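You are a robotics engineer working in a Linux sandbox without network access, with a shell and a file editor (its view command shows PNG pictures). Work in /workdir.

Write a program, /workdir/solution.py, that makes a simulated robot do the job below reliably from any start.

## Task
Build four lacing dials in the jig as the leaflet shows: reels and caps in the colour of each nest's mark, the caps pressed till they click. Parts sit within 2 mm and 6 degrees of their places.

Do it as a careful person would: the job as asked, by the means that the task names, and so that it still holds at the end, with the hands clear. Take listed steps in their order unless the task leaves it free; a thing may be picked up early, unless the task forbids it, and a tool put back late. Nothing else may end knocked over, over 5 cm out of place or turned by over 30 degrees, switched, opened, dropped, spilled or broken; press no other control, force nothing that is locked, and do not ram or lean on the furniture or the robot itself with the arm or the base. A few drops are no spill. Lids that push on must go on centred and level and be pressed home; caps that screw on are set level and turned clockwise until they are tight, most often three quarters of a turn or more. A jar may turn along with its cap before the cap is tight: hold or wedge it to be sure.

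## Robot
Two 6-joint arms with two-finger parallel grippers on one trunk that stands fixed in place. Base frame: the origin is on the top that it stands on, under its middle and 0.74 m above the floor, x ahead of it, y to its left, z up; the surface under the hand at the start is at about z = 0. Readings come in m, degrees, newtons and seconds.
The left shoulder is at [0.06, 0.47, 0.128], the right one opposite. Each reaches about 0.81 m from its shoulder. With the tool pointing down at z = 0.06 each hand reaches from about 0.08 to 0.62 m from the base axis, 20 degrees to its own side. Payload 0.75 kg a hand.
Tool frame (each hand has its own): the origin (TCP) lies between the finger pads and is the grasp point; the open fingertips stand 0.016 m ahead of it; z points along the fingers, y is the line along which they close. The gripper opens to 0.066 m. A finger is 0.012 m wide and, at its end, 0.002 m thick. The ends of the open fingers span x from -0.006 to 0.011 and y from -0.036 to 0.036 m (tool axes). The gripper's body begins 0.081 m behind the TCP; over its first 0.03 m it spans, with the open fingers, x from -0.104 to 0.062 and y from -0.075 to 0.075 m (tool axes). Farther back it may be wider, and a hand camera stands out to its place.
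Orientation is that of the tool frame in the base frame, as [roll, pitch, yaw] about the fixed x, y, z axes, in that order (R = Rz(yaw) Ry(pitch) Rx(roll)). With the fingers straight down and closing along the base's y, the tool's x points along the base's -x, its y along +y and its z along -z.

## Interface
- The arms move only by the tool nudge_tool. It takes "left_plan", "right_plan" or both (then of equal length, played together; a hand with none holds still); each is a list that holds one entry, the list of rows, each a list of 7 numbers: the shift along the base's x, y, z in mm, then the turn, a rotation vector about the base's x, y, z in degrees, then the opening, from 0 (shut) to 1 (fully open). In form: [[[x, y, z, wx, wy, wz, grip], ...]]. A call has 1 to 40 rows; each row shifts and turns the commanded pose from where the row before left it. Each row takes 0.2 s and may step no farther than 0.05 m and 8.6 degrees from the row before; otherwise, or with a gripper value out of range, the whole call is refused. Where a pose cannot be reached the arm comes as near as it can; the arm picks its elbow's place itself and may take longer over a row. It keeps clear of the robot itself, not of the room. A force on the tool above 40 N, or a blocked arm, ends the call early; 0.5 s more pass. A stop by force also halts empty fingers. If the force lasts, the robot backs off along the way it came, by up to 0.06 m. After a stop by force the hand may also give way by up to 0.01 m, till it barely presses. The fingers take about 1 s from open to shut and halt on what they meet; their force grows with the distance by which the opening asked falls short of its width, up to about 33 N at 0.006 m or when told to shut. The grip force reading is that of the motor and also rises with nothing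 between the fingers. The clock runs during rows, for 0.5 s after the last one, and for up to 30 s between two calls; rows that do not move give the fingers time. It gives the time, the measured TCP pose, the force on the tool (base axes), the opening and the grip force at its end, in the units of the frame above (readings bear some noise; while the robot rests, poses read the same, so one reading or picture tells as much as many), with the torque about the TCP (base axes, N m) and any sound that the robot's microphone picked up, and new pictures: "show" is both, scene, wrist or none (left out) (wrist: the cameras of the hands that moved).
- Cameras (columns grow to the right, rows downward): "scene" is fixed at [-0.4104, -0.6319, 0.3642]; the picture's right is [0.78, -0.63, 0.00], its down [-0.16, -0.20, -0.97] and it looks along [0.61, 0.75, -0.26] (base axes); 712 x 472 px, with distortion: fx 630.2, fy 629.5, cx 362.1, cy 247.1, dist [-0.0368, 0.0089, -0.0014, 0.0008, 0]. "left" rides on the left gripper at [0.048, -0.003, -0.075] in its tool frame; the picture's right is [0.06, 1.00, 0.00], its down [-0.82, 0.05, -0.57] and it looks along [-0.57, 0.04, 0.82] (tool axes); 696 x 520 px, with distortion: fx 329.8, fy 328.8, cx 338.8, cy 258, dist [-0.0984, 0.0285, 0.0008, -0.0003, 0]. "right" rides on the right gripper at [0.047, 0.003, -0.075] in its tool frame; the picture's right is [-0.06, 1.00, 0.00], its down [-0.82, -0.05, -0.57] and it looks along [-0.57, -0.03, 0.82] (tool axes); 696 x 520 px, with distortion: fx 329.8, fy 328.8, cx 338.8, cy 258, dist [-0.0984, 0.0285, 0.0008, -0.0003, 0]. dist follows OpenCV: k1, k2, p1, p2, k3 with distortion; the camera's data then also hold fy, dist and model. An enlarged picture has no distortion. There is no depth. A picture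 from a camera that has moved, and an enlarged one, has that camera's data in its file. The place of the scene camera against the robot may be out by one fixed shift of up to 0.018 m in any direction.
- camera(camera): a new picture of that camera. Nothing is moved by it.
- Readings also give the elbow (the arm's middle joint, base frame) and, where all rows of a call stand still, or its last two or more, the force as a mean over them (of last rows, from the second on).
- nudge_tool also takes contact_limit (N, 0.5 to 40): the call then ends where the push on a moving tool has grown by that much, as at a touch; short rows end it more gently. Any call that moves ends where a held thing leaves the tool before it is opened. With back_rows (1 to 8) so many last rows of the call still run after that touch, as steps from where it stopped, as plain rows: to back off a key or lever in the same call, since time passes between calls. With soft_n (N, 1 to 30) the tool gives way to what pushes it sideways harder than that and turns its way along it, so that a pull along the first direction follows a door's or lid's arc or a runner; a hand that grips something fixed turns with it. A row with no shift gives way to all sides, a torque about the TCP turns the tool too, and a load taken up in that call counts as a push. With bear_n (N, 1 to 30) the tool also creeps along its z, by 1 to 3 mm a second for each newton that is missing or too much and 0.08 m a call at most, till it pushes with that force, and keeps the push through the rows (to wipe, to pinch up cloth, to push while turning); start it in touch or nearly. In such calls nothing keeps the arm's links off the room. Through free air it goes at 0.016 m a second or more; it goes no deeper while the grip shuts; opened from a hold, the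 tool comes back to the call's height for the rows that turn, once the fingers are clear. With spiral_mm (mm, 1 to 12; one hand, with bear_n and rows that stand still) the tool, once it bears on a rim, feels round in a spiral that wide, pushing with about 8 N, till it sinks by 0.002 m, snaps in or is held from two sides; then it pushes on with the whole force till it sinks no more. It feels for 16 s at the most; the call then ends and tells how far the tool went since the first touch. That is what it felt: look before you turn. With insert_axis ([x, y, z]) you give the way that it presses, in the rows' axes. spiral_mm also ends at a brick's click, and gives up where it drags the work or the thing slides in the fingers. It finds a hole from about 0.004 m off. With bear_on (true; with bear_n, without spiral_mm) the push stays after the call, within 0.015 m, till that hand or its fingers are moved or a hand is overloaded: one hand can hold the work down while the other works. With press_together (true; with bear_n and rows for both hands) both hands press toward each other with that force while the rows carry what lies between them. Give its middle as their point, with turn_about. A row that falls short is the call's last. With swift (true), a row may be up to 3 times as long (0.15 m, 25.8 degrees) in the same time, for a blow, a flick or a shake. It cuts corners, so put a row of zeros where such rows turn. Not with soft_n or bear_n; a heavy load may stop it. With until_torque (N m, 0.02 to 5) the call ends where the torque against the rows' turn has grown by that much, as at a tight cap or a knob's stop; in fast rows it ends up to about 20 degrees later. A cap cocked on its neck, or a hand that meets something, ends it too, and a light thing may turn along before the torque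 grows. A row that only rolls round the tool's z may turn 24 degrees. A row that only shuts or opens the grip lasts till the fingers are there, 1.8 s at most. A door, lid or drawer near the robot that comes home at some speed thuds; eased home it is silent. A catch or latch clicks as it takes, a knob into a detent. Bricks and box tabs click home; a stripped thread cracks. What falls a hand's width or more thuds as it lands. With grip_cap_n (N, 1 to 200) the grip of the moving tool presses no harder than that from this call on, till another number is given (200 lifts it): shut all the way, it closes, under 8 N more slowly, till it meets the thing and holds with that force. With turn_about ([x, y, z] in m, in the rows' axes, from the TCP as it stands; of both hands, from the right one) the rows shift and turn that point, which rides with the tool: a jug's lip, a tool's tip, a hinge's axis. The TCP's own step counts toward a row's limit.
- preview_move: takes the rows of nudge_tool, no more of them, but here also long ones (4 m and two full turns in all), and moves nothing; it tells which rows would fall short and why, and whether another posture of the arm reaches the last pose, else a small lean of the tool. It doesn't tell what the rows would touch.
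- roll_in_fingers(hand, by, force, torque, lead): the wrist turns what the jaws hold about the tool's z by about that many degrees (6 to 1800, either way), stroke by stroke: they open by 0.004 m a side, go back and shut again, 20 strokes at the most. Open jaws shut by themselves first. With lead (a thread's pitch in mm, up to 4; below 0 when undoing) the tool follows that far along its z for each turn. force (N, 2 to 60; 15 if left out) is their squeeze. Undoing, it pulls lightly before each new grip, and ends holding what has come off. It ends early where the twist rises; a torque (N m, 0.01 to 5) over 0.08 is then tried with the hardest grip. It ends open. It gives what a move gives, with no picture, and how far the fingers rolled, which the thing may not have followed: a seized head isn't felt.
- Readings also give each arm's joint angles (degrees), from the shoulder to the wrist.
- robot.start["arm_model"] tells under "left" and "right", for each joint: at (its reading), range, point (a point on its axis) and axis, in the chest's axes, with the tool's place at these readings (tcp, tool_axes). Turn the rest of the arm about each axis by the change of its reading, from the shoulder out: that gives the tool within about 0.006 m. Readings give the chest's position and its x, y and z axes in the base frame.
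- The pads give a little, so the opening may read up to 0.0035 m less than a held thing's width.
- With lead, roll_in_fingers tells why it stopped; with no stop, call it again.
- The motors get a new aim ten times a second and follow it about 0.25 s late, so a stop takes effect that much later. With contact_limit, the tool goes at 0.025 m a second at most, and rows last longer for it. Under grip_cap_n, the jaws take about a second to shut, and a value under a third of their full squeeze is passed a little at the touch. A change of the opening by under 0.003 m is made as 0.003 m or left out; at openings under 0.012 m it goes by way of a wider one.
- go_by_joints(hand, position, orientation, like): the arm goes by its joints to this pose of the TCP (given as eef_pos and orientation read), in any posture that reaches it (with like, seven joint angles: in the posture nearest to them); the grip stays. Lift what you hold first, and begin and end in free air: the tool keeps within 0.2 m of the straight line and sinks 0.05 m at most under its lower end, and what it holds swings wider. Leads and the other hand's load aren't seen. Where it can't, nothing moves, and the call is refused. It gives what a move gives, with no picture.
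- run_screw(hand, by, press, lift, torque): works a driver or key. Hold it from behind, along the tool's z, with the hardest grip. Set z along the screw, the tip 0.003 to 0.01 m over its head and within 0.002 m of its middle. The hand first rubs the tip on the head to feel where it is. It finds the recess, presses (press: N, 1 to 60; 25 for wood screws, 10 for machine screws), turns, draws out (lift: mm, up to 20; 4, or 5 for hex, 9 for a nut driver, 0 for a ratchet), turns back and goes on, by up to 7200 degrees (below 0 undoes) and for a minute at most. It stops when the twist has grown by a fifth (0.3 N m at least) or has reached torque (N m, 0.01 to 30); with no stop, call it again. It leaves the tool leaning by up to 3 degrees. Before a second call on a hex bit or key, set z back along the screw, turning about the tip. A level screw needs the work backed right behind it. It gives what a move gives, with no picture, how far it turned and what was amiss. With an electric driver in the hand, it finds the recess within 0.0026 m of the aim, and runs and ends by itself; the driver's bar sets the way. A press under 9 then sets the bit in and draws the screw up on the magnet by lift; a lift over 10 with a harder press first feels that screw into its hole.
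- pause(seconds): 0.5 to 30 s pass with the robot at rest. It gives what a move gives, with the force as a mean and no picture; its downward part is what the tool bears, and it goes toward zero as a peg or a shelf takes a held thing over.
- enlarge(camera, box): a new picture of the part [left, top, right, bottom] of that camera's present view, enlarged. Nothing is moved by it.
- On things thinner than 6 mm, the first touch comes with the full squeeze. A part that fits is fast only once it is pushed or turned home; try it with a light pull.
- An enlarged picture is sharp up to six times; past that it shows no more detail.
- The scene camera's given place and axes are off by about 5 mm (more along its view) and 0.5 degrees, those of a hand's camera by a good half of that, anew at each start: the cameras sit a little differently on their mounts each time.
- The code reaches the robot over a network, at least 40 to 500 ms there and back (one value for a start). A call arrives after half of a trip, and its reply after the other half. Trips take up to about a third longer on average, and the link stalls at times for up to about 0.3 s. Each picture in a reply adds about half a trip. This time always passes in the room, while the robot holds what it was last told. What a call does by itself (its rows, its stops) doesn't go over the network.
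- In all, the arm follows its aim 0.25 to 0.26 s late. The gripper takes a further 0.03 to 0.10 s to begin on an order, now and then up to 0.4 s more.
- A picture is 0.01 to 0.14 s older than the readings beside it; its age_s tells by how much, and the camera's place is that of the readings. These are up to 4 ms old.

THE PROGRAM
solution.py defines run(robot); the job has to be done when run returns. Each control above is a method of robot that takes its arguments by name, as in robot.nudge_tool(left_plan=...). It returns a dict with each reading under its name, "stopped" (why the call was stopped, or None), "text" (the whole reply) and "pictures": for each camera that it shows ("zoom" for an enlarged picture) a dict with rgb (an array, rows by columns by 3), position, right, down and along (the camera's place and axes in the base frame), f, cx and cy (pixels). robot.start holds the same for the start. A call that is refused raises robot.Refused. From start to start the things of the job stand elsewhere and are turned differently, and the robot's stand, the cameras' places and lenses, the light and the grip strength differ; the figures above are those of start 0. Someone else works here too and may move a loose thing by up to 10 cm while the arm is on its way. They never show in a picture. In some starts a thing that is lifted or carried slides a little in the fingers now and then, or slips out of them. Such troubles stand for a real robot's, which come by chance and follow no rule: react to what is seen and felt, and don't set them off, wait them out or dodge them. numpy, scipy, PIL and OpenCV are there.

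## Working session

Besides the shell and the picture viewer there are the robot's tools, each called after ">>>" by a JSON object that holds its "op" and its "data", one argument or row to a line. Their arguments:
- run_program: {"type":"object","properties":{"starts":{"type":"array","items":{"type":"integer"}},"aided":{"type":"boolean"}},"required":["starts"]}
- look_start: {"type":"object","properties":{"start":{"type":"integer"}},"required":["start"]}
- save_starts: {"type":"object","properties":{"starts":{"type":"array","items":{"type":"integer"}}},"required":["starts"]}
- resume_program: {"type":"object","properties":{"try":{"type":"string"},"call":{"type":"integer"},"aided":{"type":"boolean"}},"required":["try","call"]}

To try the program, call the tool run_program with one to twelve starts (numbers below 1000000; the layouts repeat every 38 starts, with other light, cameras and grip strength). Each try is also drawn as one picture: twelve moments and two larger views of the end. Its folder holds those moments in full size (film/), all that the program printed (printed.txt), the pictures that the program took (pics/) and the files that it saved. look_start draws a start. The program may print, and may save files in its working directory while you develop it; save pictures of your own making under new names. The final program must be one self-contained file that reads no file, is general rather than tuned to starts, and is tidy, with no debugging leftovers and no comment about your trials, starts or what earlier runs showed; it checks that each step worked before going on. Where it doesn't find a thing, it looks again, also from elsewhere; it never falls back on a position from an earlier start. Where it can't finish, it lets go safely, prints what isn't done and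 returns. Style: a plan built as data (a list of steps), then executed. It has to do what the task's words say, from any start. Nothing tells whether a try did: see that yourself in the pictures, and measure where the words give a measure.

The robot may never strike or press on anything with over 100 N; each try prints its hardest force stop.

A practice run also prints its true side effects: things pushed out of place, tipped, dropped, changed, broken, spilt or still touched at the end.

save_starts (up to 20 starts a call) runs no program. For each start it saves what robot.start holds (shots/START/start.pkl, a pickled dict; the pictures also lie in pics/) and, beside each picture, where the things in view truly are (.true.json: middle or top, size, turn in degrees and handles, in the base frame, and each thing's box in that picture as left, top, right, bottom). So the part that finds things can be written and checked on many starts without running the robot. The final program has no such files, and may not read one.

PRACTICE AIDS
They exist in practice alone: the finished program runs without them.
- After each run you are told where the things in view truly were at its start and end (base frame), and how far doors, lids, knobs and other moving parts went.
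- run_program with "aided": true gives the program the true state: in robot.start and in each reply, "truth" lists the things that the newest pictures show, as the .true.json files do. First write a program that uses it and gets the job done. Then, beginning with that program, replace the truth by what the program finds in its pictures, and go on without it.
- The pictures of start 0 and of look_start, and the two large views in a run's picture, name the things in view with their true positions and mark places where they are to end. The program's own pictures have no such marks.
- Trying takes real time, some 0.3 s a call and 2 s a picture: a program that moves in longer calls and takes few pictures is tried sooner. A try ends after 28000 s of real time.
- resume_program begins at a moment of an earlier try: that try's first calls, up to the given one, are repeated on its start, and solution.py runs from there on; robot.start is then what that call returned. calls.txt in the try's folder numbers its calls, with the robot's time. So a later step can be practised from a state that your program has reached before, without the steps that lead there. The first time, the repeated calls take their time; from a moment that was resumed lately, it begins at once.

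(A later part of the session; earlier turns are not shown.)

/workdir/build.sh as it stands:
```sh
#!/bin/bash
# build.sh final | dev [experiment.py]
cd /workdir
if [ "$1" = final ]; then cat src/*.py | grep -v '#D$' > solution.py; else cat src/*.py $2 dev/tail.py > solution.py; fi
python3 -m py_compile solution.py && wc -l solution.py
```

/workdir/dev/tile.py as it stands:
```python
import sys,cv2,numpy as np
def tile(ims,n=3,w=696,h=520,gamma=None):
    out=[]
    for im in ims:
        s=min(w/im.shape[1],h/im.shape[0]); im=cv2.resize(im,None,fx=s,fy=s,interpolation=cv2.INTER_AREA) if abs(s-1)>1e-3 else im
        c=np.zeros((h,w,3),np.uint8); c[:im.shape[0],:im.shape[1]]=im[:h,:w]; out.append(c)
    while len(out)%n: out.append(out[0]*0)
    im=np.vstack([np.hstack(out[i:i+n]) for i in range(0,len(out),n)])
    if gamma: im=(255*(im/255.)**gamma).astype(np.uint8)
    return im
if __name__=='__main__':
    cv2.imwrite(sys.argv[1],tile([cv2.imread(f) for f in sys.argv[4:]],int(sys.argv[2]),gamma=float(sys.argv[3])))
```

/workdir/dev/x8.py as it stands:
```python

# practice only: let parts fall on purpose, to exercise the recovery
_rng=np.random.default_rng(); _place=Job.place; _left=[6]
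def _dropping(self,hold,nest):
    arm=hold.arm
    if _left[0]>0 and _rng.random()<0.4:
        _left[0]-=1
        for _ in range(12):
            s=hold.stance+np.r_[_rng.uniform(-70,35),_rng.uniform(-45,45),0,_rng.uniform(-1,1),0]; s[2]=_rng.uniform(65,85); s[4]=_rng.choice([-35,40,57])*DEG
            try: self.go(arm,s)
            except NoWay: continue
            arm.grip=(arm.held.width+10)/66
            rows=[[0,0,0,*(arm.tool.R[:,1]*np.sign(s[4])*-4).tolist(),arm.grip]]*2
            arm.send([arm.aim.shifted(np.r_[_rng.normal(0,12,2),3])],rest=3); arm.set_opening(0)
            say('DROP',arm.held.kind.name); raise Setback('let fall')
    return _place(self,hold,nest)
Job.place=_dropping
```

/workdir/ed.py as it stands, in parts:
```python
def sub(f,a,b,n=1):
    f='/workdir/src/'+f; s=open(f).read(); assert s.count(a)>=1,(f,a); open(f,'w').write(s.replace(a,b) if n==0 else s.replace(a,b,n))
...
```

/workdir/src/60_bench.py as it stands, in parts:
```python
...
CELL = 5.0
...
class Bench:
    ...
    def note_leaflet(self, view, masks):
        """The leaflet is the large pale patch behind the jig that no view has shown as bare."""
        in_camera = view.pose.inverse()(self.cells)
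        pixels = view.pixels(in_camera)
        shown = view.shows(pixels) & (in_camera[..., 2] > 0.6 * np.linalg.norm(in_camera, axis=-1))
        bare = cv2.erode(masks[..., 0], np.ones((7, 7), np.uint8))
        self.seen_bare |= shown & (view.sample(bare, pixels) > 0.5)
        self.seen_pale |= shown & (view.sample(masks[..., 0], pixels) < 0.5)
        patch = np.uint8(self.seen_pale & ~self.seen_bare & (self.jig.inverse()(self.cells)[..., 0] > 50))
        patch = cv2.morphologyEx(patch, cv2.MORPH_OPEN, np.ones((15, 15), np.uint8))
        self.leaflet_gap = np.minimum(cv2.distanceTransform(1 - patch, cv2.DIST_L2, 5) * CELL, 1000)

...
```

```bash
cd /workdir && cat src/80_job.py
```

```text
# ---------------------------------------------------------------------------- the job

JIG_SEARCH = ((228, 10, 195, 0), (292, 25, 180, 0), (230, 100, 220, 0), (230, 30, 200, -180),
              (300, 110, 220, 0), (300, 60, 220, -180), (250, 100, 240, -90), (250, 100, 240, 80))
SURVEY = ((280, 120, 0), (280, 320, 90), (280, 370, 30), (280, 420, -30), (160, 220, -120),
          (200, 170, -180))
HOME = (270, 430, 170)
RELAY_COST = 15.0
FEELERS = ((0, 0), (0, 0), (0.7, 0), (-0.7, 0), (0, 0.7), (0, -0.7))    # shifts for tries at a seat


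def tool_for(arm, place):
    """The tool's pose, nearest to its present one, that puts the held part at a place."""
    spin = (place.inverse() @ arm.tool @ arm.held.pose).yaw
    if arm.held.kind is HOUSING:
        spin -= wrap(spin, np.pi)
    return place @ Pose.flat(0, 0, 0, spin) @ arm.held.pose.inverse()


def held_miss(arm, target):
    """How far the held part's foot is from where it would be with the tool at a target."""
    return (arm.tool @ arm.held.pose).t - (target @ arm.held.pose).t


class Job:
    def __init__(self, robot):
        self.robot = robot
        self.arms = [Arm(robot, "left"), Arm(robot, "right")]
        self.bench = Bench(self.arms)
        self.calibration = self.bench.calibration

    def go(self, arm, goal, then=()):
        for other in self.arms:
            if other is not arm:
                self.park(other)
        go(self.bench, arm, goal, then)

    def park(self, arm):
        home = stance_at(HOME[0], HOME[1] * arm.side, HOME[2])
        if apart(arm.stance, home) > 30:
            go(self.bench, arm, home)

    # ------------------------------------------------------------------------ looking

    def view_from(self, arm, stance):
        """A picture from a stance, or None if the hand does not get there."""
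        arm.grip = 1.0
        try:
            self.go(arm, stance)
        except Setback:
            return None
        return arm.look()

    def views_of(self, place, heights, arms=None):
        """Pictures of a place, each from the next of these heights and from another side."""
        used = []
        for height in heights:
            options = []
            for arm, yaw, back in product(arms or self.arms, YAWS[::2], (10, 60, 130)):
                if all(abs(wrap(yaw - other)) > 50 * DEG for other in used[-2:]):
                    stance = facing(arm, (*(place[:2] - back * turn(UP * yaw)[:2, 0]), height), yaw)
                    cost = (strain(self.bench, arm, stance) + back / 20 + apart(arm.stance, place) / 100
                            + abs(wrap(yaw - self.bench.jig.yaw)))
                    options += [(cost, arm, stance)] if cost < np.inf else []
            for _, arm, stance in sorted(options, key=lambda option: option[0])[:3]:
                view = self.view_from(arm, stance)
                if view:
                    used.append(stance[3])
                    yield arm, view
                    break

    def calibrate(self, hand):
        """Find the fingers in the hand's picture, then the jig from several sides."""
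        arm, bench = self.arms[hand], self.bench
        fingers = fit_fingers(self.robot.start["pictures"][arm.name], arm)
        for yaw in (0, -0.6, 0.6):
            if fingers.share > 0.7 and self.calibration.saw_fingers(arm, fingers):
                break
            self.go(arm, stance_at(250, 320 * arm.side, 150, yaw))
            fingers = fit_fingers(arm.look().picture, arm)
        stances = [stance_at(x, y * arm.side, z, yaw * arm.side * DEG) for x, y, z, yaw in JIG_SEARCH]
        if bench.marks:
            x, y, _ = bench.jig((-40, 0, 0))
            place = (max(x, 200), arm.side * max(y * arm.side, 25), 180)
            stances.insert(0, facing(arm, place, bench.jig.yaw))
        for stance in stances:
            view = self.view_from(arm, stance)
            marks, fit = view and find_jig(view) or (None, None)
            if fit and not bench.marks:
                self.calibration.expect_jig(view.pose @ fit.pose)
            if fit and self.calibration.saw_jig(arm, fit):
                bench.marks = marks
                break
        else:
            raise Setback("the jig was not found")
        bench.note(arm, arm.view_of(view.picture))
        nest = max((bench.jig((-5, y, 0)) for y in NEST_Y), key=lambda place: place[1] * arm.side)
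        for _, view in self.views_of(nest, (80, 130, 110, 190), [arm]):
            fit = bench.fit_jig(arm, view, 10)
            trace('calib', fit and round(fit.share, 2), arm.stance)  #D
            if fit:
                self.calibration.saw_jig(arm, fit)
        log(arm.name, round(fingers.share, 2), arm.errors[:6] / DEG, arm.errors[6:9], bench.jig.t)  #D

    def tour(self, arm, shift=0):
        """Pictures that cover this hand's half of the bench."""
        for x, y, z, yaw in np.insert(SURVEY, 2, 240, axis=1) + shift:
            view = self.view_from(arm, stance_at(x, y * arm.side, z, yaw * arm.side * DEG))
            if view:
                yield arm, view

    def survey(self, hand):
        for arm, view in self.tour(self.arms[hand]):
            self.bench.note(arm, view)
        trace([(p.colour[0]+p.kind.name[:2],int(p.pose.t[0]),int(p.pose.t[1])) for p in self.bench.loose])  #D
        keep('map',gap=self.bench.leaflet_gap,bare=self.bench.seen_bare,pale=self.bench.seen_pale)  #D

    def search(self, kind, colour):
        """Look for a part where such parts were last seen, then over the whole bench."""
        bench = self.bench
        shift = np.random.uniform((-30, -40, -70, -30), (50, 40, 0, 30))
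        last_seen = [part.pose.t for part in bench.missing[::-1] if part.is_a(kind, colour)][:2]
        tours = [self.views_of(place, (170, 200, 170)) for place in last_seen]
        for arm, view in chain(*tours, *(self.tour(arm, shift) for arm in self.arms)):
            bench.note(arm, view)
            if any(part.is_a(kind, colour) for part in bench.loose) or self.hunt(arm, view, kind, colour):
                return
        raise Setback(f"no {colour} {kind.name} is in sight")

    def identify(self, arm, view, kind, colour, point):
        """How a part lies about a point, in whatever attitude, by an enlarged picture; or None."""
        close = arm.look_closely(view, point, kind.radius + 20)
        guesses = self.bench.guesses(arm, close, kind, colour, [point])
        if not guesses:
            return None
        part, share = fit_fallen(close, kind, colour, [pose for _, pose in guesses])
        log('identify', kind.name, round(guesses[0][0], 2), round(share, 2), part.middle, round(part.pose.tilt / DEG), round(part.lowest, 1), true_near(self.robot, part.middle, part))  #D
        keep('fallen', kind=kind.name, colour=colour, arm=arm.name, pose=close.pose.inverse() @ part.pose, cam=close.pose, mount=arm.mount, opening=arm.opening, point=point)  #D
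        others = [other for other in self.bench.loose + self.bench.built() if other.is_a(kind, colour)]
        is_new = all(np.linalg.norm(other.middle - part.middle) > 6.5 for other in others)
        return part if share > 0.5 and is_new and -7 < part.lowest < 45 else None

    def hunt(self, arm, view, kind, colour):
        """Look all over a view for a part that may lie anyhow; True if it was found."""
        keep('hunt', kind=kind.name, colour=colour, arm=arm.name, cam=view.pose, mount=arm.mount, opening=arm.opening, jig=self.bench.jig, green=self.bench.green[arm], known=[(p.kind.name, p.colour, p.pose.R, p.pose.t) for p in self.bench.loose + self.bench.built()])  #D
        tried = []
        for score, pose in self.bench.guesses(arm, view, kind, colour, self.bench.tiles(view)):
            point = pose(UP * kind.height / 2)
            if score > 0.4 and len(tried) < 3 and all(apart(point, other) > 14 for other in tried):
                tried.append(point)
                part = self.identify(arm, view, kind, colour, point)
                if part:
                    self.bench.take_in(part)
                    return True
        return False

    def find_dropped(self):
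        """Look for the part that fell: round the place where it did, then along the jig."""
        bench, part = self.bench, self.bench.dropped
        places = [(part.middle, (100, 130, 170))] + [(bench.jig((0, y, 0)), (110, 110)) for y in (70, -70)]
        views = (pair for place, heights in places for pair in self.views_of(place, heights))
        if not any(self.hunt(arm, view, part.kind, part.colour) for arm, view in views):
            bench.missing.append(part)
        bench.dropped = None

    def sight_jig(self, arm, view):
        """The jig's pose as this hand sees it from where it stands."""
        fit = self.bench.fit_jig(arm, view, 4) or self.bench.fit_jig(arm, view, 10)
        if fit is None:
            raise Setback("the jig does not show")
        trace('jig', (view.pose @ fit.pose).t - self.bench.jig.t, (view.pose @ fit.pose).tilt / DEG, fit.matched, round(fit.share, 2))  #D
        keep('jig', pose=fit.pose)  #D
        self.calibration.saw_jig(arm, fit)
        return arm.tool @ arm.mount @ fit.pose

    # ------------------------------------------------------------------------ picking

    def settle(self, arm, target, slack, tries=5, point=TIP):
        """Correct until a point of the tool is within slack (sideways, upward) of its target."""
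        for _ in range(tries):
            arm.move(target)
            miss = arm.tool(point) - target(point)
            trace('  settle', miss, turn_vector(arm.tool.R @ target.R.T) / DEG)  #D
            if np.hypot(*miss[:2]) < slack[0] and abs(miss[2]) < slack[1]:
                break
        return miss

    def examine(self, arm, view, part):
        """Find from close by just where a part stands that was seen upright on the bench."""
        bench, kind = self.bench, part.kind
        found = [p for p in bench.note(arm, view) if p.is_a(kind, part.colour) and apart(p.pose.t, part.pose.t) < 14]
        if not found:
            if part in bench.loose:
                bench.lose(part)
            raise Setback(f"the {kind.name} is not where it was")
        part = found[0]
        close = arm.look_closely(view, part.middle, kind.radius + 9)
        fit = fit_shape([close], part.shape, close.pose.inverse() @ part.pose, spread_of(kind, 4, 3, 0.4, 10), 3)
        keep('standing', kind=kind.name, colour=part.colour, arm=arm.name, pose=fit.pose, cam=view.pose, mount=arm.mount, opening=arm.opening)  #D
        trace('standing', kind.name, part.pose.t, (view.pose @ fit.pose).t, round(fit.share, 2), fit.matched)  #D
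        part.pose = close.pose @ fit.pose
        if fit.share < 0.65 or kind in (RING, CAP) and not shows_its_top(close, part):
            return self.examine_fallen(arm, view, part)
        self.calibration.saw_on_bench(arm, fit)
        part.pose = arm.tool @ arm.mount @ fit.pose
        return part

    def examine_fallen(self, arm, view, part):
        """Find from close by just how a part lies; it is a setback if that is not as was thought."""
        bench, kind = self.bench, part.kind
        bench.loose.remove(part)
        seen = self.identify(arm, view, kind, part.colour, part.middle)
        if seen is None:
            bench.dropped = part
            raise Setback(f"the {kind.name} does not show clearly")
        pose = seen.pose
        bench.take_in(seen)
        if (seen not in bench.loose or seen.fallen != part.fallen or apart(seen.middle, part.middle) > 14
                or pose.R[:, 2] @ part.pose.R[:, 2] < np.cos(14 * DEG)):
            raise Setback(f"the {kind.name} lies otherwise than it seemed")
        seen.pose = pose
        return seen

    def pick(self, hold, part):
        """Look at a loose part from just above, then grip it."""
        arm, bench = hold.arm, self.bench
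        arm.grip = hold.opening / FULL_OPENING
        height = np.interp(hold.stance[4], (20 * DEG, 55 * DEG), (52, 36)) + max(part.lowest, 0)
        bench.failed.append(hold)
        self.go(arm, raised(hold.stance, height), hold.margins)
        bench.failed.pop()
        part = (self.examine_fallen if part.fallen else self.examine)(arm, arm.look(), part)
        bench.failed.append(hold)
        stance = stance_round(arm, part, *hold.stance[3:])
        if bench.clearance(stance, hold.opening, part, part.floor) < 0.8:
            raise Setback(f"something stands too near the {part.kind.name}")
        self.grip(arm, part, hand_pose(stance), grip_point(stance[4]))
        bench.loose.remove(part)
        bench.failed.pop()

    def grip(self, arm, part, target, point):
        """Lower the open fingers round a part that was just seen, and shut them."""
        over = np.vstack(part.hulls())[:, 2].max() + 5 - target(point)[2]
        self.settle(arm, target.shifted(UP * over), (2.2, 4), point=point)
        if self.settle(arm, target.shifted(UP * 3), (1.8, 2), 3, point)[2] > 3.0:
            raise Setback(f"the fingers met something at the {part.kind.name}")
        self.settle(arm, target, (1.5, 0.8), 4, point)
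        opening = arm.grip * FULL_OPENING
        arm.set_opening(0)
        trace('grip', arm.opening, arm.reply[arm.name + '_grasp_force'], arm.tool(point) - target(point))  #D
        if not arm.grips(part):
            arm.set_opening(opening)
            raise Setback(f"the fingers missed the {part.kind.name}")
        arm.held = part.moved(arm.tool.inverse())
        arm.held.pose.t[1] -= arm.held.waist[1]

    def measure_held(self, arm, view):
        """Find how the part sits in the fingers."""
        held, kind = arm.held, arm.held.kind
        if not arm.grips(held):
            raise Setback(f"the {kind.name} has slipped")
        close = arm.look_closely(view, arm.tool(held.middle), kind.radius + 7)
        fit = fit_held(close, held.moved(arm.mount.inverse()), arm.mount.R[1])
        keep('held', kind=kind.name, colour=held.colour, arm=arm.name, pose=fit.pose, cam=view.pose, mount=arm.mount, opening=arm.opening)  #D
        step = held.pose.step_to(arm.mount @ fit.pose)  #D
        (log if fit.share < 0.6 or np.abs(step[:3]).max() > 1.8 else trace)('held', kind.name, (arm.mount @ fit.pose).t, step[:3], step[3:] / DEG, round(fit.share, 2), fit.matched)  #D
        if fit.share < 0.5:
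            raise Setback(f"the {kind.name} sits askew in the fingers")
        held.pose = arm.mount @ fit.pose

    def let_go(self, arm, spare=8):
        arm.relax()
        part, arm.held = arm.held.moved(arm.tool), None
        arm.set_opening(part.width + spare)
        return part

    def set_down(self, hold):
        """Put the held part on the bench: upright if it nearly is, else as the hold turns it."""
        arm, bench, kind = hold.arm, self.bench, hold.arm.held.kind
        bench.failed.append(hold)
        self.go(arm, raised(hold.stance, hold.stance[2] + 38), hold.margins)
        bench.note(arm, arm.look())
        if any(apart(p.pose.t, hold.stance) < p.kind.radius + kind.radius + 6 for p in bench.loose):
            raise Setback("the free spot is taken")
        if not arm.grips(arm.held):
            raise Setback(f"the {kind.name} has slipped")
        target = hand_pose(hold.stance)
        if (target @ arm.held.pose).tilt < 8 * DEG and not arm.held.fallen:
            target = tool_for(arm, Pose.flat(*hold.stance[:2], 0, (arm.tool @ arm.held.pose).yaw))
        target = target.shifted(UP * -arm.held.moved(target).lowest)
        self.settle(arm, target.shifted(UP * 7), (3, 2), 3)
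        for depth in (1.5, 4.0):
            arm.push(target.shifted(UP * -depth))
            if held_miss(arm, target)[2] < 0.5:
                break
        trace('set down', held_miss(arm, target), arm.held.moved(arm.tool).pose.tilt / DEG)  #D
        part = self.let_go(arm, 14 if arm.held.fallen else 8)
        bench.failed.pop()
        if part.fallen or part.pose.tilt > 10 * DEG:
            bench.dropped = part
        else:
            bench.take_in(part)

    # ------------------------------------------------------------------------ placing

    def target_at_seat(self, arm, nest):
        """The tool's pose that seats the held part, by what the camera now shows of part and jig."""
        view = arm.look()
        jig = self.sight_jig(arm, view)
        self.measure_held(arm, view)
        return tool_for(arm, jig @ self.bench.seat(nest, arm.held.kind))

    def try_entry(self, arm, target):
        """Line the held part up just over its place and lower it lightly; True if it went in."""
        kind = arm.held.kind
        way = kind.entry - kind.seat
        self.settle(arm, target.shifted(UP * (way + 2.4)), (0.7, 1.2), 5, arm.held.pose.t)
        before = held_miss(arm, target)  #D
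        for depth in (2.8, 4.0):
            arm.push(target.shifted(UP * (way - depth)))
            trace('  try', kind.name, before - UP * way, held_miss(arm, target) - UP * way)  #D
            if held_miss(arm, target)[2] < way - (1.3 if kind is HOUSING else 2.0):
                return True
        return False

    def lower(self, arm, target):
        """Lower a part that has gone in to its seat; the reel only until the fingers near the housing."""
        rest = 15.5 - arm.held.pose.inverse()(TIP)[2] if arm.held.kind is REEL else -1.0
        for depth in (0, 1.5):
            if held_miss(arm, target)[2] > rest + 1.6:
                arm.push(target.shifted(UP * (rest - depth)))
        trace('  in', arm.held.kind.name, held_miss(arm, target), arm.reply[arm.name + '_ft_force'])  #D
        return held_miss(arm, target)[2] < max(rest, 0) + 2.8

    def press(self, arm):
        """Press the held cap ever harder; True once it has been heard to snap home."""
        angles, point = arm.angles, arm.tool(arm.held.pose.t)
        for newtons in (8, 15, 21, 27, 33):
            if has_snapped(arm) or not arm.bear(angles, newtons, point):
                break
            trace('  press', newtons, arm.tool(arm.held.pose.t) - point, arm.reply[arm.name + '_ft_force'], arm.heard)  #D
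        arm.bear(arm.angles, 0, point)
        return has_snapped(arm)

    def insert(self, arm, nest):
        """Bring the held part from just over its nest down to its seat."""
        kind, arm.heard = arm.held.kind, ""
        for shift in FEELERS:
            self.tries = getattr(self, 'tries', 0) + 1  #D
            target = self.target_at_seat(arm, nest).shifted((*shift, 0))
            down = self.try_entry(arm, target) and self.lower(arm, target)
            if down and kind is RING:
                between = arm.tool.inverse() @ self.target_at_seat(arm, nest)
                trace('  check', between.t, between.tilt / DEG)  #D
                down = between.tilt < 6 * DEG
            if kind is CAP:
                down = has_snapped(arm) or held_miss(arm, target)[2] < 5 and self.press(arm)
            if down:
                return
            arm.move(target.shifted(UP * (kind.entry - kind.seat + 9)))
        raise Setback(f"the {kind.name} would not go in")

    def inspect(self, arm, view, part, seat):
        """Where a part lies that should be at a seat, in the jig's frame; None if it does not show."""
        jig = self.sight_jig(arm, view)
        close = arm.look_closely(view, jig(seat(UP * part.kind.height / 2)), 28)
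        to_camera = close.pose.inverse() @ jig
        fit = fit_shape([close], part.kind.nested(part.colour), to_camera @ seat,
                        spread_of(part.kind, 2, 2, 3, 3), 3)
        keep('seated', kind=part.kind.name, colour=part.colour, pose=fit.pose, guess=to_camera @ seat, cam=close.pose, mount=arm.mount, opening=arm.opening)  #D
        step = seat.step_to(to_camera.inverse() @ fit.pose)  #D
        log('seated', part.kind.name[:4], arm.name[0], self.__dict__.pop('tries', 0), step[:3], step[3:] / DEG, round(fit.share, 2), fit.matched, true_near(self.robot, self.bench.jig(seat.t), part))  #D
        return to_camera.inverse() @ fit.pose if fit.share > 0.45 else None

    def place(self, hold, nest):
        """Put the held part in its nest, and see that it sits there."""
        arm, bench, kind = hold.arm, self.bench, hold.arm.held.kind
        seat, dial = bench.seat(nest, kind), bench.dials[nest]
        bench.failed.append(hold)
        self.go(arm, raised(hold.stance, hold.stance[2] + kind.entry - kind.seat + 12), hold.margins)
        self.insert(arm, nest)
        part = replace(self.let_go(arm), pose=seat)
        dial.append(part)
        arm.move(arm.tool.shifted(UP * 36), step=12)
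        pose = self.inspect(arm, arm.look(), part, seat)
        if pose and is_seated(kind, pose, seat):
            part.pose = Pose.flat(*(pose.t + seat.t)[:2] / 2, kind.seat)
        elif kind is not CAP:
            bench.dropped = dial.pop().moved(bench.jig)
            raise Setback(f"the {kind.name} does not sit in its place")
        bench.failed.pop()

    def routes_for(self, part, nest):
        """The ways to get a part on toward a nest: (cost, first hold, second hold, ends at the nest)."""
        if part.fallen:
            return [(route_cost(r), *r, False) for r in righting_routes(self.bench, part)]
        routes = [(route_cost(r), *r, True) for r in direct_routes(self.bench, part, nest)]
        if min((route[0] for route in routes), default=np.inf) > RELAY_COST + 10:
            routes += [(route_cost(r) + RELAY_COST, *r, False) for r in relay_routes(self.bench, part, nest)]
        return routes

    def next_move(self, kind, nest):
        """Choose a part for a nest and its route; one that lies on the jig goes first."""
        bench, colour = self.bench, self.bench.colour_for(nest, kind)
        if not any(part.is_a(kind, colour) for part in bench.loose):
            self.search(kind, colour)
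        parts = [part for part in bench.loose if part.is_a(kind, colour)]
        for choice in ([part for part in parts if part.fallen], [part for part in parts if not part.fallen]):
            options = [(cost - bench.jig.inverse()(part.pose.t)[1] / 30, part, *route)
                       for part in choice for cost, *route in self.routes_for(part, nest)]
            if options:
                cost, part, start, end, direct = min(options, key=lambda option: option[0])  #D
                (trace if direct and cost < 15 else log)('==', nest, part.colour, kind.name, start.arm.name, np.int32(start.stance[:3]), np.int32(start.stance[3:] / DEG), 'direct' if direct else 'right' if part.fallen else 'relay', np.int32(end.stance[:3]), np.int32(end.stance[3:] / DEG), round(cost, 1))  #D
                return min(options, key=lambda option: option[0])[1:]
        raise Setback(f"no hand gets at a {colour} {kind.name}")

    def fit_part(self, kind, nest):
        """Bring a part to its nest, by way of the bench if one hand cannot do it in one go."""
        for _ in range(12):
            if self.bench.dropped:
                self.find_dropped()
            if len(self.bench.dials[nest]) > KINDS.index(kind):
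                return
            part, start, end, direct = self.next_move(kind, nest)
            try:
                self.pick(start, part)
            except NoWay:
                self.bench.failed.append(start)
                continue
            if direct:
                return self.place(end, nest)
            self.set_down(end)
        raise Setback(f"the {kind.name} did not get within reach of its nest")

    # ------------------------------------------------------------------------ finishing

    def recover(self):
        """After a setback: lift the hands into the open, and stand what is still held on the bench."""
        for arm in self.arms:
            if arm.held and arm.opening < arm.held.width - 6:
                self.bench.dropped, arm.held = arm.held.moved(arm.tool), None
            lifted = raised(arm.stance, TRAVEL)
            for stance in (lifted, toward(lifted, np.array([300, 250 * arm.side]), 25)):
                if arm.stance[2] < 2 * TRAVEL:
                    arm.follow(arm.line(hand_pose(stance), 12))
            if arm.held:
                lean = arm.stance[4]
                hold = hold_at_free_spot(self.bench, arm, arm.held.moved(arm.tool), lean, arm, LEANS[:5])
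                if hold is None:
                    raise Setback("there is no free spot on the bench")
                self.set_down(hold)

    def withdraw(self):
        for arm in self.arms:
            self.park(arm)


def has_snapped(arm):
    return "snap" in arm.heard or "click" in arm.heard
```

```bash
cd /workdir/dev && ls && cat c8.py lib.py sum.py show.py jf.py && ls ../runs | tail -30
```

```text
an4.py
an5.py
an6.py
an7.py
an8.py
an9.py
c1.py
c2.py
c3.py
c4.py
c5.py
c6.py
c7.py
c8.py
cover.py
e2.py
e3.py
e4.py
e5.py
e6.py
explib.py
fing1.py
fing2.py
geo1.py
geo2.py
geo3.py
jf.py
jf2.py
jig1.py
jig2.py
jigfits.pkl
jigfits2.pkl
k.py
kin0.py
kin1.py
lib.py
mv1.py
mv2.py
mv3.py
plot.py
post.pkl
post1.py
post2.py
post3.py
post4.py
sag.pkl
sag.py
sag2.py
sag3.py
sag4.py
sag5.py
samples.pkl
seat1.py
show.py
showaround.py
showheld.py
st1.py
st2.py
st3.py
sum.py
t1.py
t2.py
tail.py
tile.py
tr.py
truecam.py
x1.py
x2.py
x3.py
x4.py
x5.py
x6.py
x7.py
x8.py
from lib import *
import time
L,N=load('024_start4')
for i,t,n in N:
    if t=='dropped':
        p=next(iter(L[i][2]['pictures'].values())); v=View(p,n['cam'],[n['mount'].inverse()(o) for o in finger_outlines(n['opening'])])
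        arms=[Arm(Fake(L[0][2]),h) for h in('left','right')]; b=Bench(arms); b.calibration.expect_jig(n['jig']); b.masks(arms[0],v); b.note_leaflet(v,b.masks(arms[0],v))
        t0=time.time(); T=b.tiles(v); G=b.guesses(arms[0],v,RING,'pale',T)
        print(len(T),round(time.time()-t0,1),[(round(float(s),2),np.int32(q(UP*4)).tolist(),round(q.tilt/DEG)) for s,q in G[:7]])
import glob,os,pickle,sys,json
D=os.path.dirname(os.path.abspath(__file__))
_src=''.join(open(f).read() for f in sorted(glob.glob(D+'/../src/*.py')))
exec(compile(_src,'src','exec'))
from tile import tile
from plot import plot
np.set_printoptions(suppress=True,precision=2,linewidth=170,floatmode='fixed',sign=' ')
def cam_pose(p): return Pose(Rotation.from_matrix(np.c_[p['right'],p['down'],p['along']]).as_matrix(),np.array(p['position'])*1000)
def tool_pose(r,h): return Pose(Rotation.from_euler('xyz',r[h+'_orientation'],degrees=True).as_matrix(),np.array(r[h+'_eef_pos'])*1000)
def draw(view,shape,pose,s=1,im=None,col=(0,255,255),gamma=.7):
    if im is None:
        im=cv2.resize(view.rgb[...,::-1],None,fx=s,fy=s,interpolation=cv2.INTER_CUBIC); im=(255*(im/255.)**gamma).astype(np.uint8)
    e=shape.edges(pose.inverse().t); uv=view.pixels(pose(e.points)); ok=view.shows(uv)
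    for u,o in zip(uv,ok):
        if np.all(np.abs(u)<5000): cv2.circle(im,tuple(np.int32(((u+.5)*s-.5)*16)),16,col if o else (255,0,255),-1,cv2.LINE_AA,4)
    return im
def start(s): return pickle.load(open(f'{D}/../shots/{s}/start.pkl','rb'))
def things(s):
    th={}
    for c in('scene','left','right'):
        for t in json.load(open(f'{D}/../shots/{s}/pics/000_{c}.true.json'))['things']: th[(t['name'],tuple(t['centre']))]=t
    return list(th.values())
class Fake:
    def __init__(s,st): s.start=st
def maskim(v):
    b=bench_colour(v); m=colour_masks(v,b); return np.uint8(m@np.array([(0,110,0),(0,0,255),(255,0,0),(255,255,255),(0,0,0)])*(0.5+0.5*v.clear[...,None]))
def gam(rgb,g=.7): return (255*(rgb[...,::-1]/255.)**g).astype(np.uint8)
def load(run):
    LOG,NOTES=pickle.load(open(glob.glob(f'{D}/../runs/{run}*/log.pkl')[0] if not os.path.exists(f'{D}/../runs/{run}/log.pkl') else f'{D}/../runs/{run}/log.pkl','rb'))
    class P(dict):
        def __getitem__(s,k):
            v=dict.__getitem__(s,k)
            if k=='rgb' and v.ndim<3: v=cv2.imdecode(v,cv2.IMREAD_COLOR)
            return v
    for n,k,r in LOG: r['pictures']={c:P(p) for c,p in r['pictures'].items()}
    return LOG,[(i,t,{n:(Pose(v[1],v[2]) if isinstance(v,tuple) and len(v)==3 and isinstance(v[0],str) and v[0]=='pose' else v) for n,v in d.items()}) for i,t,d in NOTES]
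def pics(L): return [(i,c,p) for i,(n,k,r) in enumerate(L) for c,p in r['pictures'].items()]
def log(*a): print(*a)
def keep(*a,**k): pass
def trace(*a): pass
def say(*a): print(*a)
# sum.py RUNPREFIX : compact summary of runs (aided truth if there)
from lib import *
for d in sorted(glob.glob(f'{D}/../runs/{sys.argv[1]}*'),key=lambda d:int(d.split('start')[-1])):
    name=os.path.basename(d)
    if not os.path.exists(d+'/log.pkl'): print(name,'no log'); continue
    L,N=load(name); tr=open(d+'/trace.txt').read().split('\n')
    print('##',name,len(L),'calls; picks',sum('] grip' in l for l in tr),'tries',''.join(l.split()[5] for l in tr if '* seated' in l))
    for i,(n,k,r) in enumerate(L):
        if r.get('stopped'): print('  ',i,r['stopped'][:70])
        if r.get('heard') and r['heard']!='snap': print('  ',i,'heard',r['heard'])
    seen=set()
    for i,(n,k,r) in enumerate(L):
        for t in r.get('truth') or []:
            if t['tilt']>12 and t['name']!='leaflet':
                key=(t['name'],round(t['tilt']/30),round(t['centre'][0]/.05),round(t['centre'][1]/.05))
                if key not in seen: seen.add(key); print('   tilted',i,t['name'],t['centre'],t['tilt'])
    for l in tr:
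        if '* held' in l: print('  ',l[:150])
# show.py [raw] RUN:i RUN:i ... : overlays of the notes at these calls
from lib import *
K={k.name:k for k in KINDS}; ims=[]; cache_={}
raw='raw' in sys.argv
for a in [a for a in sys.argv[1:] if a!='raw']:
    run,i=a.split(':'); i=int(i); L,N=cache_.setdefault(run,None) or cache_.__setitem__(run,load(run)) or cache_[run]
    c,p=next(iter(L[i][2]['pictures'].items()))
    ns=[n for n in N if n[0]==i and 'kind' in n[2]]
    if not ns or raw: im=gam(p['rgb']).copy()
    else:
        _,t,d=ns[0]
        v=View(p,d['cam'],[d['mount'].inverse()(o) for o in finger_outlines(d['opening'])])
        sh=(K[d['kind']].nested if t=='seated' else K[d['kind']].shape)(d['colour'])
        if c=='zoom': im=draw(v,sh,d['pose'])
        else:
            im=draw(v,sh,d['pose'],4); u=np.int32(v.pixels(d['pose'](UP*4))*4); x0=int(np.clip(u[0]-340,0,im.shape[1]-680)); y0=int(np.clip(u[1]-250,0,im.shape[0]-500)); im=im[y0:y0+500,x0:x0+680].copy()
    cv2.putText(im,a[4:],(5,25),0,.7,(0,255,255),2); ims.append(im)
n=2 if len(ims)<=4 else 3 if len(ims)<=9 else 4
cv2.imwrite('../v/a.png',tile(ims,n,*{2:(640,478),3:(560,418),4:(420,314)}[n]))
from lib import *
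ims=[]
for a in sys.argv[1:]:
    run,i=a.split(':'); i=int(i); L,N=load(run)
    while not L[i][2]['pictures']: i+=1
    im=gam(next(iter(L[i][2]['pictures'].values()))['rgb']).copy(); cv2.putText(im,f'{run}:{i}',(5,25),0,.7,(0,255,255),2); ims.append(im)
cv2.imwrite('../v/a.png',tile(ims,2,560,418))
010_start0
010_start14
011_start0
011_start14
012_start0
013_start0
014_start0
015_start0
016_start0
017_start0
018_start0
019_start12
020_start0
020_start15
021_start1
021_start2
021_start3
021_start4
021_start5
021_start6
021_start7
021_start8
023_start0
024_start14
024_start15
024_start2
024_start3
024_start4
024_start5
025_start3
```

```bash
cd /workdir && python3 - <<'E'
from ed import *
sub('60_bench.py',"np.minimum(cv2.distanceTransform(1 - patch, cv2.DIST_L2, 5) * CELL, 1000)","np.minimum(cv2.distanceTransform(1 - patch, cv2.DIST_L2, 5), 200) * CELL")
E
cat ed.py; ./build.sh dev dev/x8.py
```

```text
def sub(f,a,b,n=1):
    f='/workdir/src/'+f; s=open(f).read(); assert s.count(a)>=1,(f,a); open(f,'w').write(s.replace(a,b) if n==0 else s.replace(a,b,n))
def between(f,a,b,new):
    f='/workdir/src/'+f; s=open(f).read(); i=s.index(a); j=s.index(b,i) if b else len(s); open(f,'w').write(s[:i]+new+s[j:])
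2044 solution.py
```

>>> {"op": "run_program", "data": {
  "starts": [0,5,7,9],
  "aided": true
}}

```text
start 0: the program crashed; ended at 141 s after 90 calls; force stops 0; side effects: none; picture: runs/026_start0/film.png
truly, at the start (base frame, m): dial housing middle [0.405, 0.167, 0.01], turned -81.0 degrees; blue lace reel middle [0.387, 0.446, 0.008], turned 22.0 degrees; ratchet ring middle [0.36, -0.138, 0.004], turned 161.0 degrees; blue lace reel middle [0.242, 0.338, 0.008], turned 83.0 degrees; ratchet ring middle [0.147, 0.14, 0.004], turned 70.0 degrees; dial housing middle [0.213, 0.188, 0.01], turned 22.0 degrees; red lace reel middle [0.14, 0.042, 0.008], turned -151.0 degrees; ratchet ring middle [0.127, -0.021, 0.004], turned 5.0 degrees; red lace reel middle [0.137, 0.282, 0.008], turned 83.0 degrees; ratchet ring middle [0.133, -0.235, 0.004], turned -106.0 degrees; blue dial cap middle [0.297, -0.149, 0.006], turned 57.0 degrees; blue dial cap middle [0.224, -0.151, 0.006], turned -80.0 degrees; red dial cap middle [0.401, -0.01, 0.006], turned -154.0 degrees; red dial cap middle [0.134, -0.336, 0.006], turned 139.0 degrees; leaflet middle [0.564, 0.158, 0.133], turned -89.0 degrees
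truly, at the end (base frame, m): dial housing middle [0.405, 0.167, 0.01], turned -81.0 degrees; blue lace reel middle [0.387, 0.446, 0.008], turned 22.0 degrees; ratchet ring middle [0.36, -0.138, 0.004], turned 161.0 degrees; blue lace reel middle [0.242, 0.338, 0.008], turned 83.0 degrees; ratchet ring middle [0.147, 0.14, 0.004], turned 70.0 degrees; dial housing middle [0.213, 0.188, 0.01], turned 22.0 degrees; red lace reel middle [0.14, 0.042, 0.008], turned -151.0 degrees; ratchet ring middle [0.127, -0.021, 0.004], turned 5.0 degrees; dial housing middle [0.288, 0.107, 0.026], turned -50.0 degrees; red lace reel middle [0.137, 0.282, 0.008], turned 83.0 degrees; ratchet ring middle [0.133, -0.235, 0.004], turned -106.0 degrees; blue dial cap middle [0.297, -0.149, 0.006], turned 57.0 degrees; blue dial cap middle [0.224, -0.151, 0.006], turned -80.0 degrees; red dial cap middle [0.401, -0.01, 0.006], turned -154.0 degrees; red dial cap middle [0.134, -0.336, 0.006], turned 139.0 degrees; leaflet middle [0.564, 0.158, 0.133], turned -89.0 degrees
[84] DROP housing
[84] let fall
[90] calls 91 pics 29 cpu 18 t [130.8]
Traceback (most recent call last):
  File "solution.py", line 2039, in run
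    try: _run(rec)
         ~~~~^^^^^
  File "solution.py", line 1987, in run
    setback = carry_out(job, step)
  File "solution.py", line 1976, in carry_out
    setback = attempt(job, step.action, *step.arguments)
  File "solution.py", line 1966, in attempt
    action(job, *arguments)
    ~~~~~~^^^^^^^^^^^^^^^^^
  File "solution.py", line 1901, in fit_part
    part, start, end, direct = self.next_move(kind, nest)
                               ~~~~~~~~~~~~~~^^^^^^^^^^^^
  File "solution.py", line 1887, in next_move
    for part in choice for cost, *route in self.routes_for(part, nest)]
                                           ~~~~~~~~~~~~~~~^^^^^^^^^^^^
  File "solution.py", line 1873, in routes_for
    return [(route_cost(r), *r, False) for r in righting_routes(self.bench, part)]
                                                ~~~~~~~~~~~~~~~^^^^^^^^^^^^^^^^^^
  File "solution.py", line 1456, in righting_routes
    for start in holds_across(bench, arm, part, lean)[:6]:
                 ~~~~~~~~~~~~^^^^^^^^^^^^^^^^^^^^^^^^
  File "solution.py", line 1448, in holds_across
    return holds_at(bench, arm, part, [lean], np.arctan2(axis[1], axis[0]) + swerves)
  File "solution.py", line 1374, in holds_at
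    stance = stance_round(arm, part, yaw, lean)
  File "solution.py", line 1343, in stance_round
    place = part.waist - UP * sink
            ^^^^^^^^^^
  File "solution.py", line 456, in waist
    return self.pose(UP * self.kind.grips[-self.fallen][1])
                                          ^^^^^^^^^^^^
TypeError: The numpy boolean negative, the `-` operator, is not supported, use the `~` operator or the logical_not function instead.

start 5: the program crashed; ended at 322 s after 225 calls; force stops 0; side effects: none; picture: runs/026_start5/film.png
truly, at the start (base frame, m): dial housing middle [0.183, -0.083, 0.01], turned 140.0 degrees; blue lace reel middle [0.272, 0.115, 0.008], turned -13.0 degrees; ratchet ring middle [0.119, -0.217, 0.004], turned 172.0 degrees; dial housing middle [0.337, 0.322, 0.01], turned -167.0 degrees; blue lace reel middle [0.27, -0.034, 0.008], turned -97.0 degrees; ratchet ring middle [0.456, -0.591, 0.004], turned 65.0 degrees; dial housing middle [0.128, 0.211, 0.01], turned 52.0 degrees; red lace reel middle [0.248, 0.059, 0.008], turned 70.0 degrees; ratchet ring middle [0.187, -0.419, 0.004], turned 39.0 degrees; dial housing middle [0.146, 0.33, 0.01], turned 58.0 degrees; red lace reel middle [0.36, 0.198, 0.008], turned 54.0 degrees; ratchet ring middle [0.207, -0.162, 0.004], turned 106.0 degrees; blue dial cap middle [0.29, -0.373, 0.006], turned -147.0 degrees; blue dial cap middle [0.406, -0.386, 0.006], turned -68.0 degrees; red dial cap middle [0.385, -0.14, 0.006], turned -140.0 degrees; red dial cap middle [0.395, -0.469, 0.006], turned -70.0 degrees
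truly, at the end (base frame, m): dial housing middle [0.327, -0.067, 0.023], turned 90.0 degrees; ratchet ring middle [0.119, -0.217, 0.004], turned 172.0 degrees; dial housing middle [0.327, 0.0, 0.023], turned -90.0 degrees; blue lace reel middle [0.27, -0.034, 0.008], turned -97.0 degrees; ratchet ring middle [0.456, -0.591, 0.004], turned 65.0 degrees; dial housing middle [0.182, 0.268, 0.01], turned 66.0 degrees; red lace reel middle [0.248, 0.059, 0.008], turned 70.0 degrees; ratchet ring middle [0.187, -0.419, 0.004], turned 39.0 degrees; dial housing middle [0.197, 0.009, 0.01], turned 103.0 degrees; red lace reel middle [0.36, 0.198, 0.008], turned 54.0 degrees; blue dial cap middle [0.327, 0.0, 0.031], turned -162.0 degrees; blue dial cap middle [0.406, -0.386, 0.006], turned -68.0 degrees; red dial cap middle [0.385, -0.14, 0.006], turned -140.0 degrees; red dial cap middle [0.395, -0.469, 0.006], turned -70.0 degrees; leaflet middle [0.608, -0.011, 0.133], turned -85.0 degrees
[208] the housing is not where it was
[225] calls 226 pics 63 cpu 28 t [321.6]
Traceback (most recent call last):
  File "solution.py", line 2039, in run
    try: _run(rec)
         ~~~~^^^^^
  File "solution.py", line 1987, in run
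    setback = carry_out(job, step)
  File "solution.py", line 1976, in carry_out
    setback = attempt(job, step.action, *step.arguments)
  File "solution.py", line 1966, in attempt
    action(job, *arguments)
    ~~~~~~^^^^^^^^^^^^^^^^^
  File "solution.py", line 1901, in fit_part
    part, start, end, direct = self.next_move(kind, nest)
                               ~~~~~~~~~~~~~~^^^^^^^^^^^^
  File "solution.py", line 1887, in next_move
    for part in choice for cost, *route in self.routes_for(part, nest)]
                                           ~~~~~~~~~~~~~~~^^^^^^^^^^^^
  File "solution.py", line 1874, in routes_for
    routes = [(route_cost(r), *r, True) for r in direct_routes(self.bench, part, nest)]
                                                 ~~~~~~~~~~~~~^^^^^^^^^^^^^^^^^^^^^^^^
  File "solution.py", line 1401, in direct_routes
    for start in holds_at(bench, arm, part, [lean]) if end else ():
                 ~~~~~~~~^^^^^^^^^^^^^^^^^^^^^^^^^^
  File "solution.py", line 1374, in holds_at
    stance = stance_round(arm, part, yaw, lean)
  File "solution.py", line 1343, in stance_round
    place = part.waist - UP * sink
            ^^^^^^^^^^
  File "solution.py", line 456, in waist
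    return self.pose(UP * self.kind.grips[-self.fallen][1])
                                          ^^^^^^^^^^^^
TypeError: The numpy boolean negative, the `-` operator, is not supported, use the `~` operator or the logical_not function instead.

start 7: the program crashed; ended at 263 s after 198 calls; force stops 0; side effects: none; picture: runs/026_start7/film.png
truly, at the start (base frame, m): dial housing middle [0.118, 0.242, 0.01], turned -179.0 degrees; blue lace reel middle [0.408, 0.074, 0.008], turned -172.0 degrees; ratchet ring middle [0.189, 0.187, 0.004], turned -43.0 degrees; dial housing middle [0.262, 0.484, 0.01], turned -86.0 degrees; blue lace reel middle [0.331, 0.367, 0.008], turned 96.0 degrees; ratchet ring middle [0.229, -0.351, 0.004], turned 173.0 degrees; dial housing middle [0.523, 0.357, 0.01], turned -94.0 degrees; red lace reel middle [0.322, 0.274, 0.008], turned -149.0 degrees; ratchet ring middle [0.14, -0.114, 0.004], turned 174.0 degrees; dial housing middle [0.468, 0.541, 0.01], turned -154.0 degrees; red lace reel middle [0.409, 0.363, 0.008], turned 123.0 degrees; ratchet ring middle [0.336, -0.076, 0.004], turned -142.0 degrees; blue dial cap middle [0.171, -0.355, 0.006], turned 0.0 degrees; blue dial cap middle [0.45, 0.007, 0.006], turned 109.0 degrees; red dial cap middle [0.185, -0.018, 0.006], turned -69.0 degrees; red dial cap middle [0.476, -0.316, 0.006], turned 84.0 degrees
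truly, at the end (base frame, m): dial housing middle [0.118, 0.242, 0.01], turned -179.0 degrees; blue lace reel middle [0.408, 0.074, 0.008], turned -172.0 degrees; ratchet ring middle [0.328, 0.2, 0.028], turned -12.0 degrees; dial housing middle [0.262, 0.484, 0.01], turned -86.0 degrees; ratchet ring middle [0.229, -0.351, 0.004], turned 173.0 degrees; dial housing middle [0.523, 0.357, 0.01], turned -94.0 degrees; red lace reel middle [0.322, 0.274, 0.008], turned -149.0 degrees; ratchet ring middle [0.14, -0.114, 0.004], turned 174.0 degrees; dial housing middle [0.328, 0.199, 0.023], turned -91.0 degrees; red lace reel middle [0.409, 0.363, 0.008], turned 123.0 degrees; ratchet ring middle [0.336, -0.076, 0.004], turned -142.0 degrees; blue dial cap middle [0.171, -0.355, 0.006], turned 0.0 degrees; blue dial cap middle [0.426, 0.118, 0.006], turned 74.0 degrees; red dial cap middle [0.185, -0.018, 0.006], turned -69.0 degrees; red dial cap middle [0.476, -0.316, 0.006], turned 84.0 degrees; leaflet middle [0.608, 0.049, 0.133], turned -89.0 degrees
[157] DROP cap
[157] let fall
[198] calls 199 pics 75 cpu 28 t [261.6]
Traceback (most recent call last):
  File "solution.py", line 2039, in run
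    try: _run(rec)
         ~~~~^^^^^
  File "solution.py", line 1987, in run
    setback = carry_out(job, step)
  File "solution.py", line 1976, in carry_out
    setback = attempt(job, step.action, *step.arguments)
  File "solution.py", line 1966, in attempt
    action(job, *arguments)
    ~~~~~~^^^^^^^^^^^^^^^^^
  File "solution.py", line 1901, in fit_part
    part, start, end, direct = self.next_move(kind, nest)
                               ~~~~~~~~~~~~~~^^^^^^^^^^^^
  File "solution.py", line 1887, in next_move
    for part in choice for cost, *route in self.routes_for(part, nest)]
                                           ~~~~~~~~~~~~~~~^^^^^^^^^^^^
  File "solution.py", line 1873, in routes_for
    return [(route_cost(r), *r, False) for r in righting_routes(self.bench, part)]
                                                ~~~~~~~~~~~~~~~^^^^^^^^^^^^^^^^^^
  File "solution.py", line 1456, in righting_routes
    for start in holds_across(bench, arm, part, lean)[:6]:
                 ~~~~~~~~~~~~^^^^^^^^^^^^^^^^^^^^^^^^
  File "solution.py", line 1448, in holds_across
    return holds_at(bench, arm, part, [lean], np.arctan2(axis[1], axis[0]) + swerves)
  File "solution.py", line 1374, in holds_at
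    stance = stance_round(arm, part, yaw, lean)
  File "solution.py", line 1343, in stance_round
    place = part.waist - UP * sink
            ^^^^^^^^^^
  File "solution.py", line 456, in waist
    return self.pose(UP * self.kind.grips[-self.fallen][1])
                                          ^^^^^^^^^^^^
TypeError: The numpy boolean negative, the `-` operator, is not supported, use the `~` operator or the logical_not function instead.

start 9: the program crashed; ended at 151 s after 94 calls; force stops 0; side effects: none; picture: runs/026_start9/film.png
truly, at the start (base frame, m): dial housing middle [0.232, 0.01, 0.01], turned 6.0 degrees; blue lace reel middle [0.252, 0.215, 0.008], turned 90.0 degrees; ratchet ring middle [0.452, -0.063, 0.004], turned -107.0 degrees; dial housing middle [0.397, 0.2, 0.01], turned 79.0 degrees; blue lace reel middle [0.322, 0.108, 0.008], turned -140.0 degrees; ratchet ring middle [0.382, -0.155, 0.004], turned -7.0 degrees; dial housing middle [0.326, 0.333, 0.01], turned -147.0 degrees; red lace reel middle [0.24, 0.095, 0.008], turned 63.0 degrees; ratchet ring middle [0.385, -0.449, 0.004], turned -70.0 degrees; dial housing middle [0.208, 0.156, 0.01], turned -141.0 degrees; red lace reel middle [0.403, 0.064, 0.008], turned 100.0 degrees; ratchet ring middle [0.247, -0.383, 0.004], turned -140.0 degrees; blue dial cap middle [0.433, -0.308, 0.006], turned -145.0 degrees; blue dial cap middle [0.557, -0.391, 0.006], turned -13.0 degrees; red dial cap middle [0.197, -0.065, 0.006], turned 69.0 degrees; red dial cap middle [0.259, -0.182, 0.006], turned 84.0 degrees
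truly, at the end (base frame, m): dial housing middle [0.232, 0.01, 0.01], turned 6.0 degrees; blue lace reel middle [0.252, 0.215, 0.008], turned 90.0 degrees; ratchet ring middle [0.452, -0.063, 0.004], turned -107.0 degrees; dial housing middle [0.397, 0.2, 0.01], turned 79.0 degrees; blue lace reel middle [0.322, 0.108, 0.008], turned -140.0 degrees; ratchet ring middle [0.382, -0.155, 0.004], turned -7.0 degrees; dial housing middle [0.408, 0.118, 0.009], turned -137.0 degrees; red lace reel middle [0.24, 0.095, 0.008], turned 63.0 degrees; ratchet ring middle [0.385, -0.449, 0.004], turned -70.0 degrees; dial housing middle [0.208, 0.156, 0.01], turned -141.0 degrees; red lace reel middle [0.403, 0.064, 0.008], turned 100.0 degrees; ratchet ring middle [0.247, -0.383, 0.004], turned -140.0 degrees; blue dial cap middle [0.433, -0.308, 0.006], turned -145.0 degrees; blue dial cap middle [0.557, -0.391, 0.006], turned -13.0 degrees; red dial cap middle [0.197, -0.065, 0.006], turned 69.0 degrees; red dial cap middle [0.259, -0.182, 0.006], turned 84.0 degrees
[88] DROP housing
[88] let fall
[94] calls 95 pics 30 cpu 14 t [145.1]
Traceback (most recent call last):
  File "solution.py", line 2039, in run
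    try: _run(rec)
         ~~~~^^^^^
  File "solution.py", line 1987, in run
    setback = carry_out(job, step)
  File "solution.py", line 1976, in carry_out
    setback = attempt(job, step.action, *step.arguments)
  File "solution.py", line 1966, in attempt
    action(job, *arguments)
    ~~~~~~^^^^^^^^^^^^^^^^^
  File "solution.py", line 1901, in fit_part
    part, start, end, direct = self.next_move(kind, nest)
                               ~~~~~~~~~~~~~~^^^^^^^^^^^^
  File "solution.py", line 1887, in next_move
    for part in choice for cost, *route in self.routes_for(part, nest)]
                                           ~~~~~~~~~~~~~~~^^^^^^^^^^^^
  File "solution.py", line 1873, in routes_for
    return [(route_cost(r), *r, False) for r in righting_routes(self.bench, part)]
                                                ~~~~~~~~~~~~~~~^^^^^^^^^^^^^^^^^^
  File "solution.py", line 1456, in righting_routes
    for start in holds_across(bench, arm, part, lean)[:6]:
                 ~~~~~~~~~~~~^^^^^^^^^^^^^^^^^^^^^^^^
  File "solution.py", line 1448, in holds_across
    return holds_at(bench, arm, part, [lean], np.arctan2(axis[1], axis[0]) + swerves)
  File "solution.py", line 1374, in holds_at
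    stance = stance_round(arm, part, yaw, lean)
  File "solution.py", line 1343, in stance_round
    place = part.waist - UP * sink
            ^^^^^^^^^^
  File "solution.py", line 456, in waist
    return self.pose(UP * self.kind.grips[-self.fallen][1])
                                          ^^^^^^^^^^^^
TypeError: The numpy boolean negative, the `-` operator, is not supported, use the `~` operator or the logical_not function instead.
```

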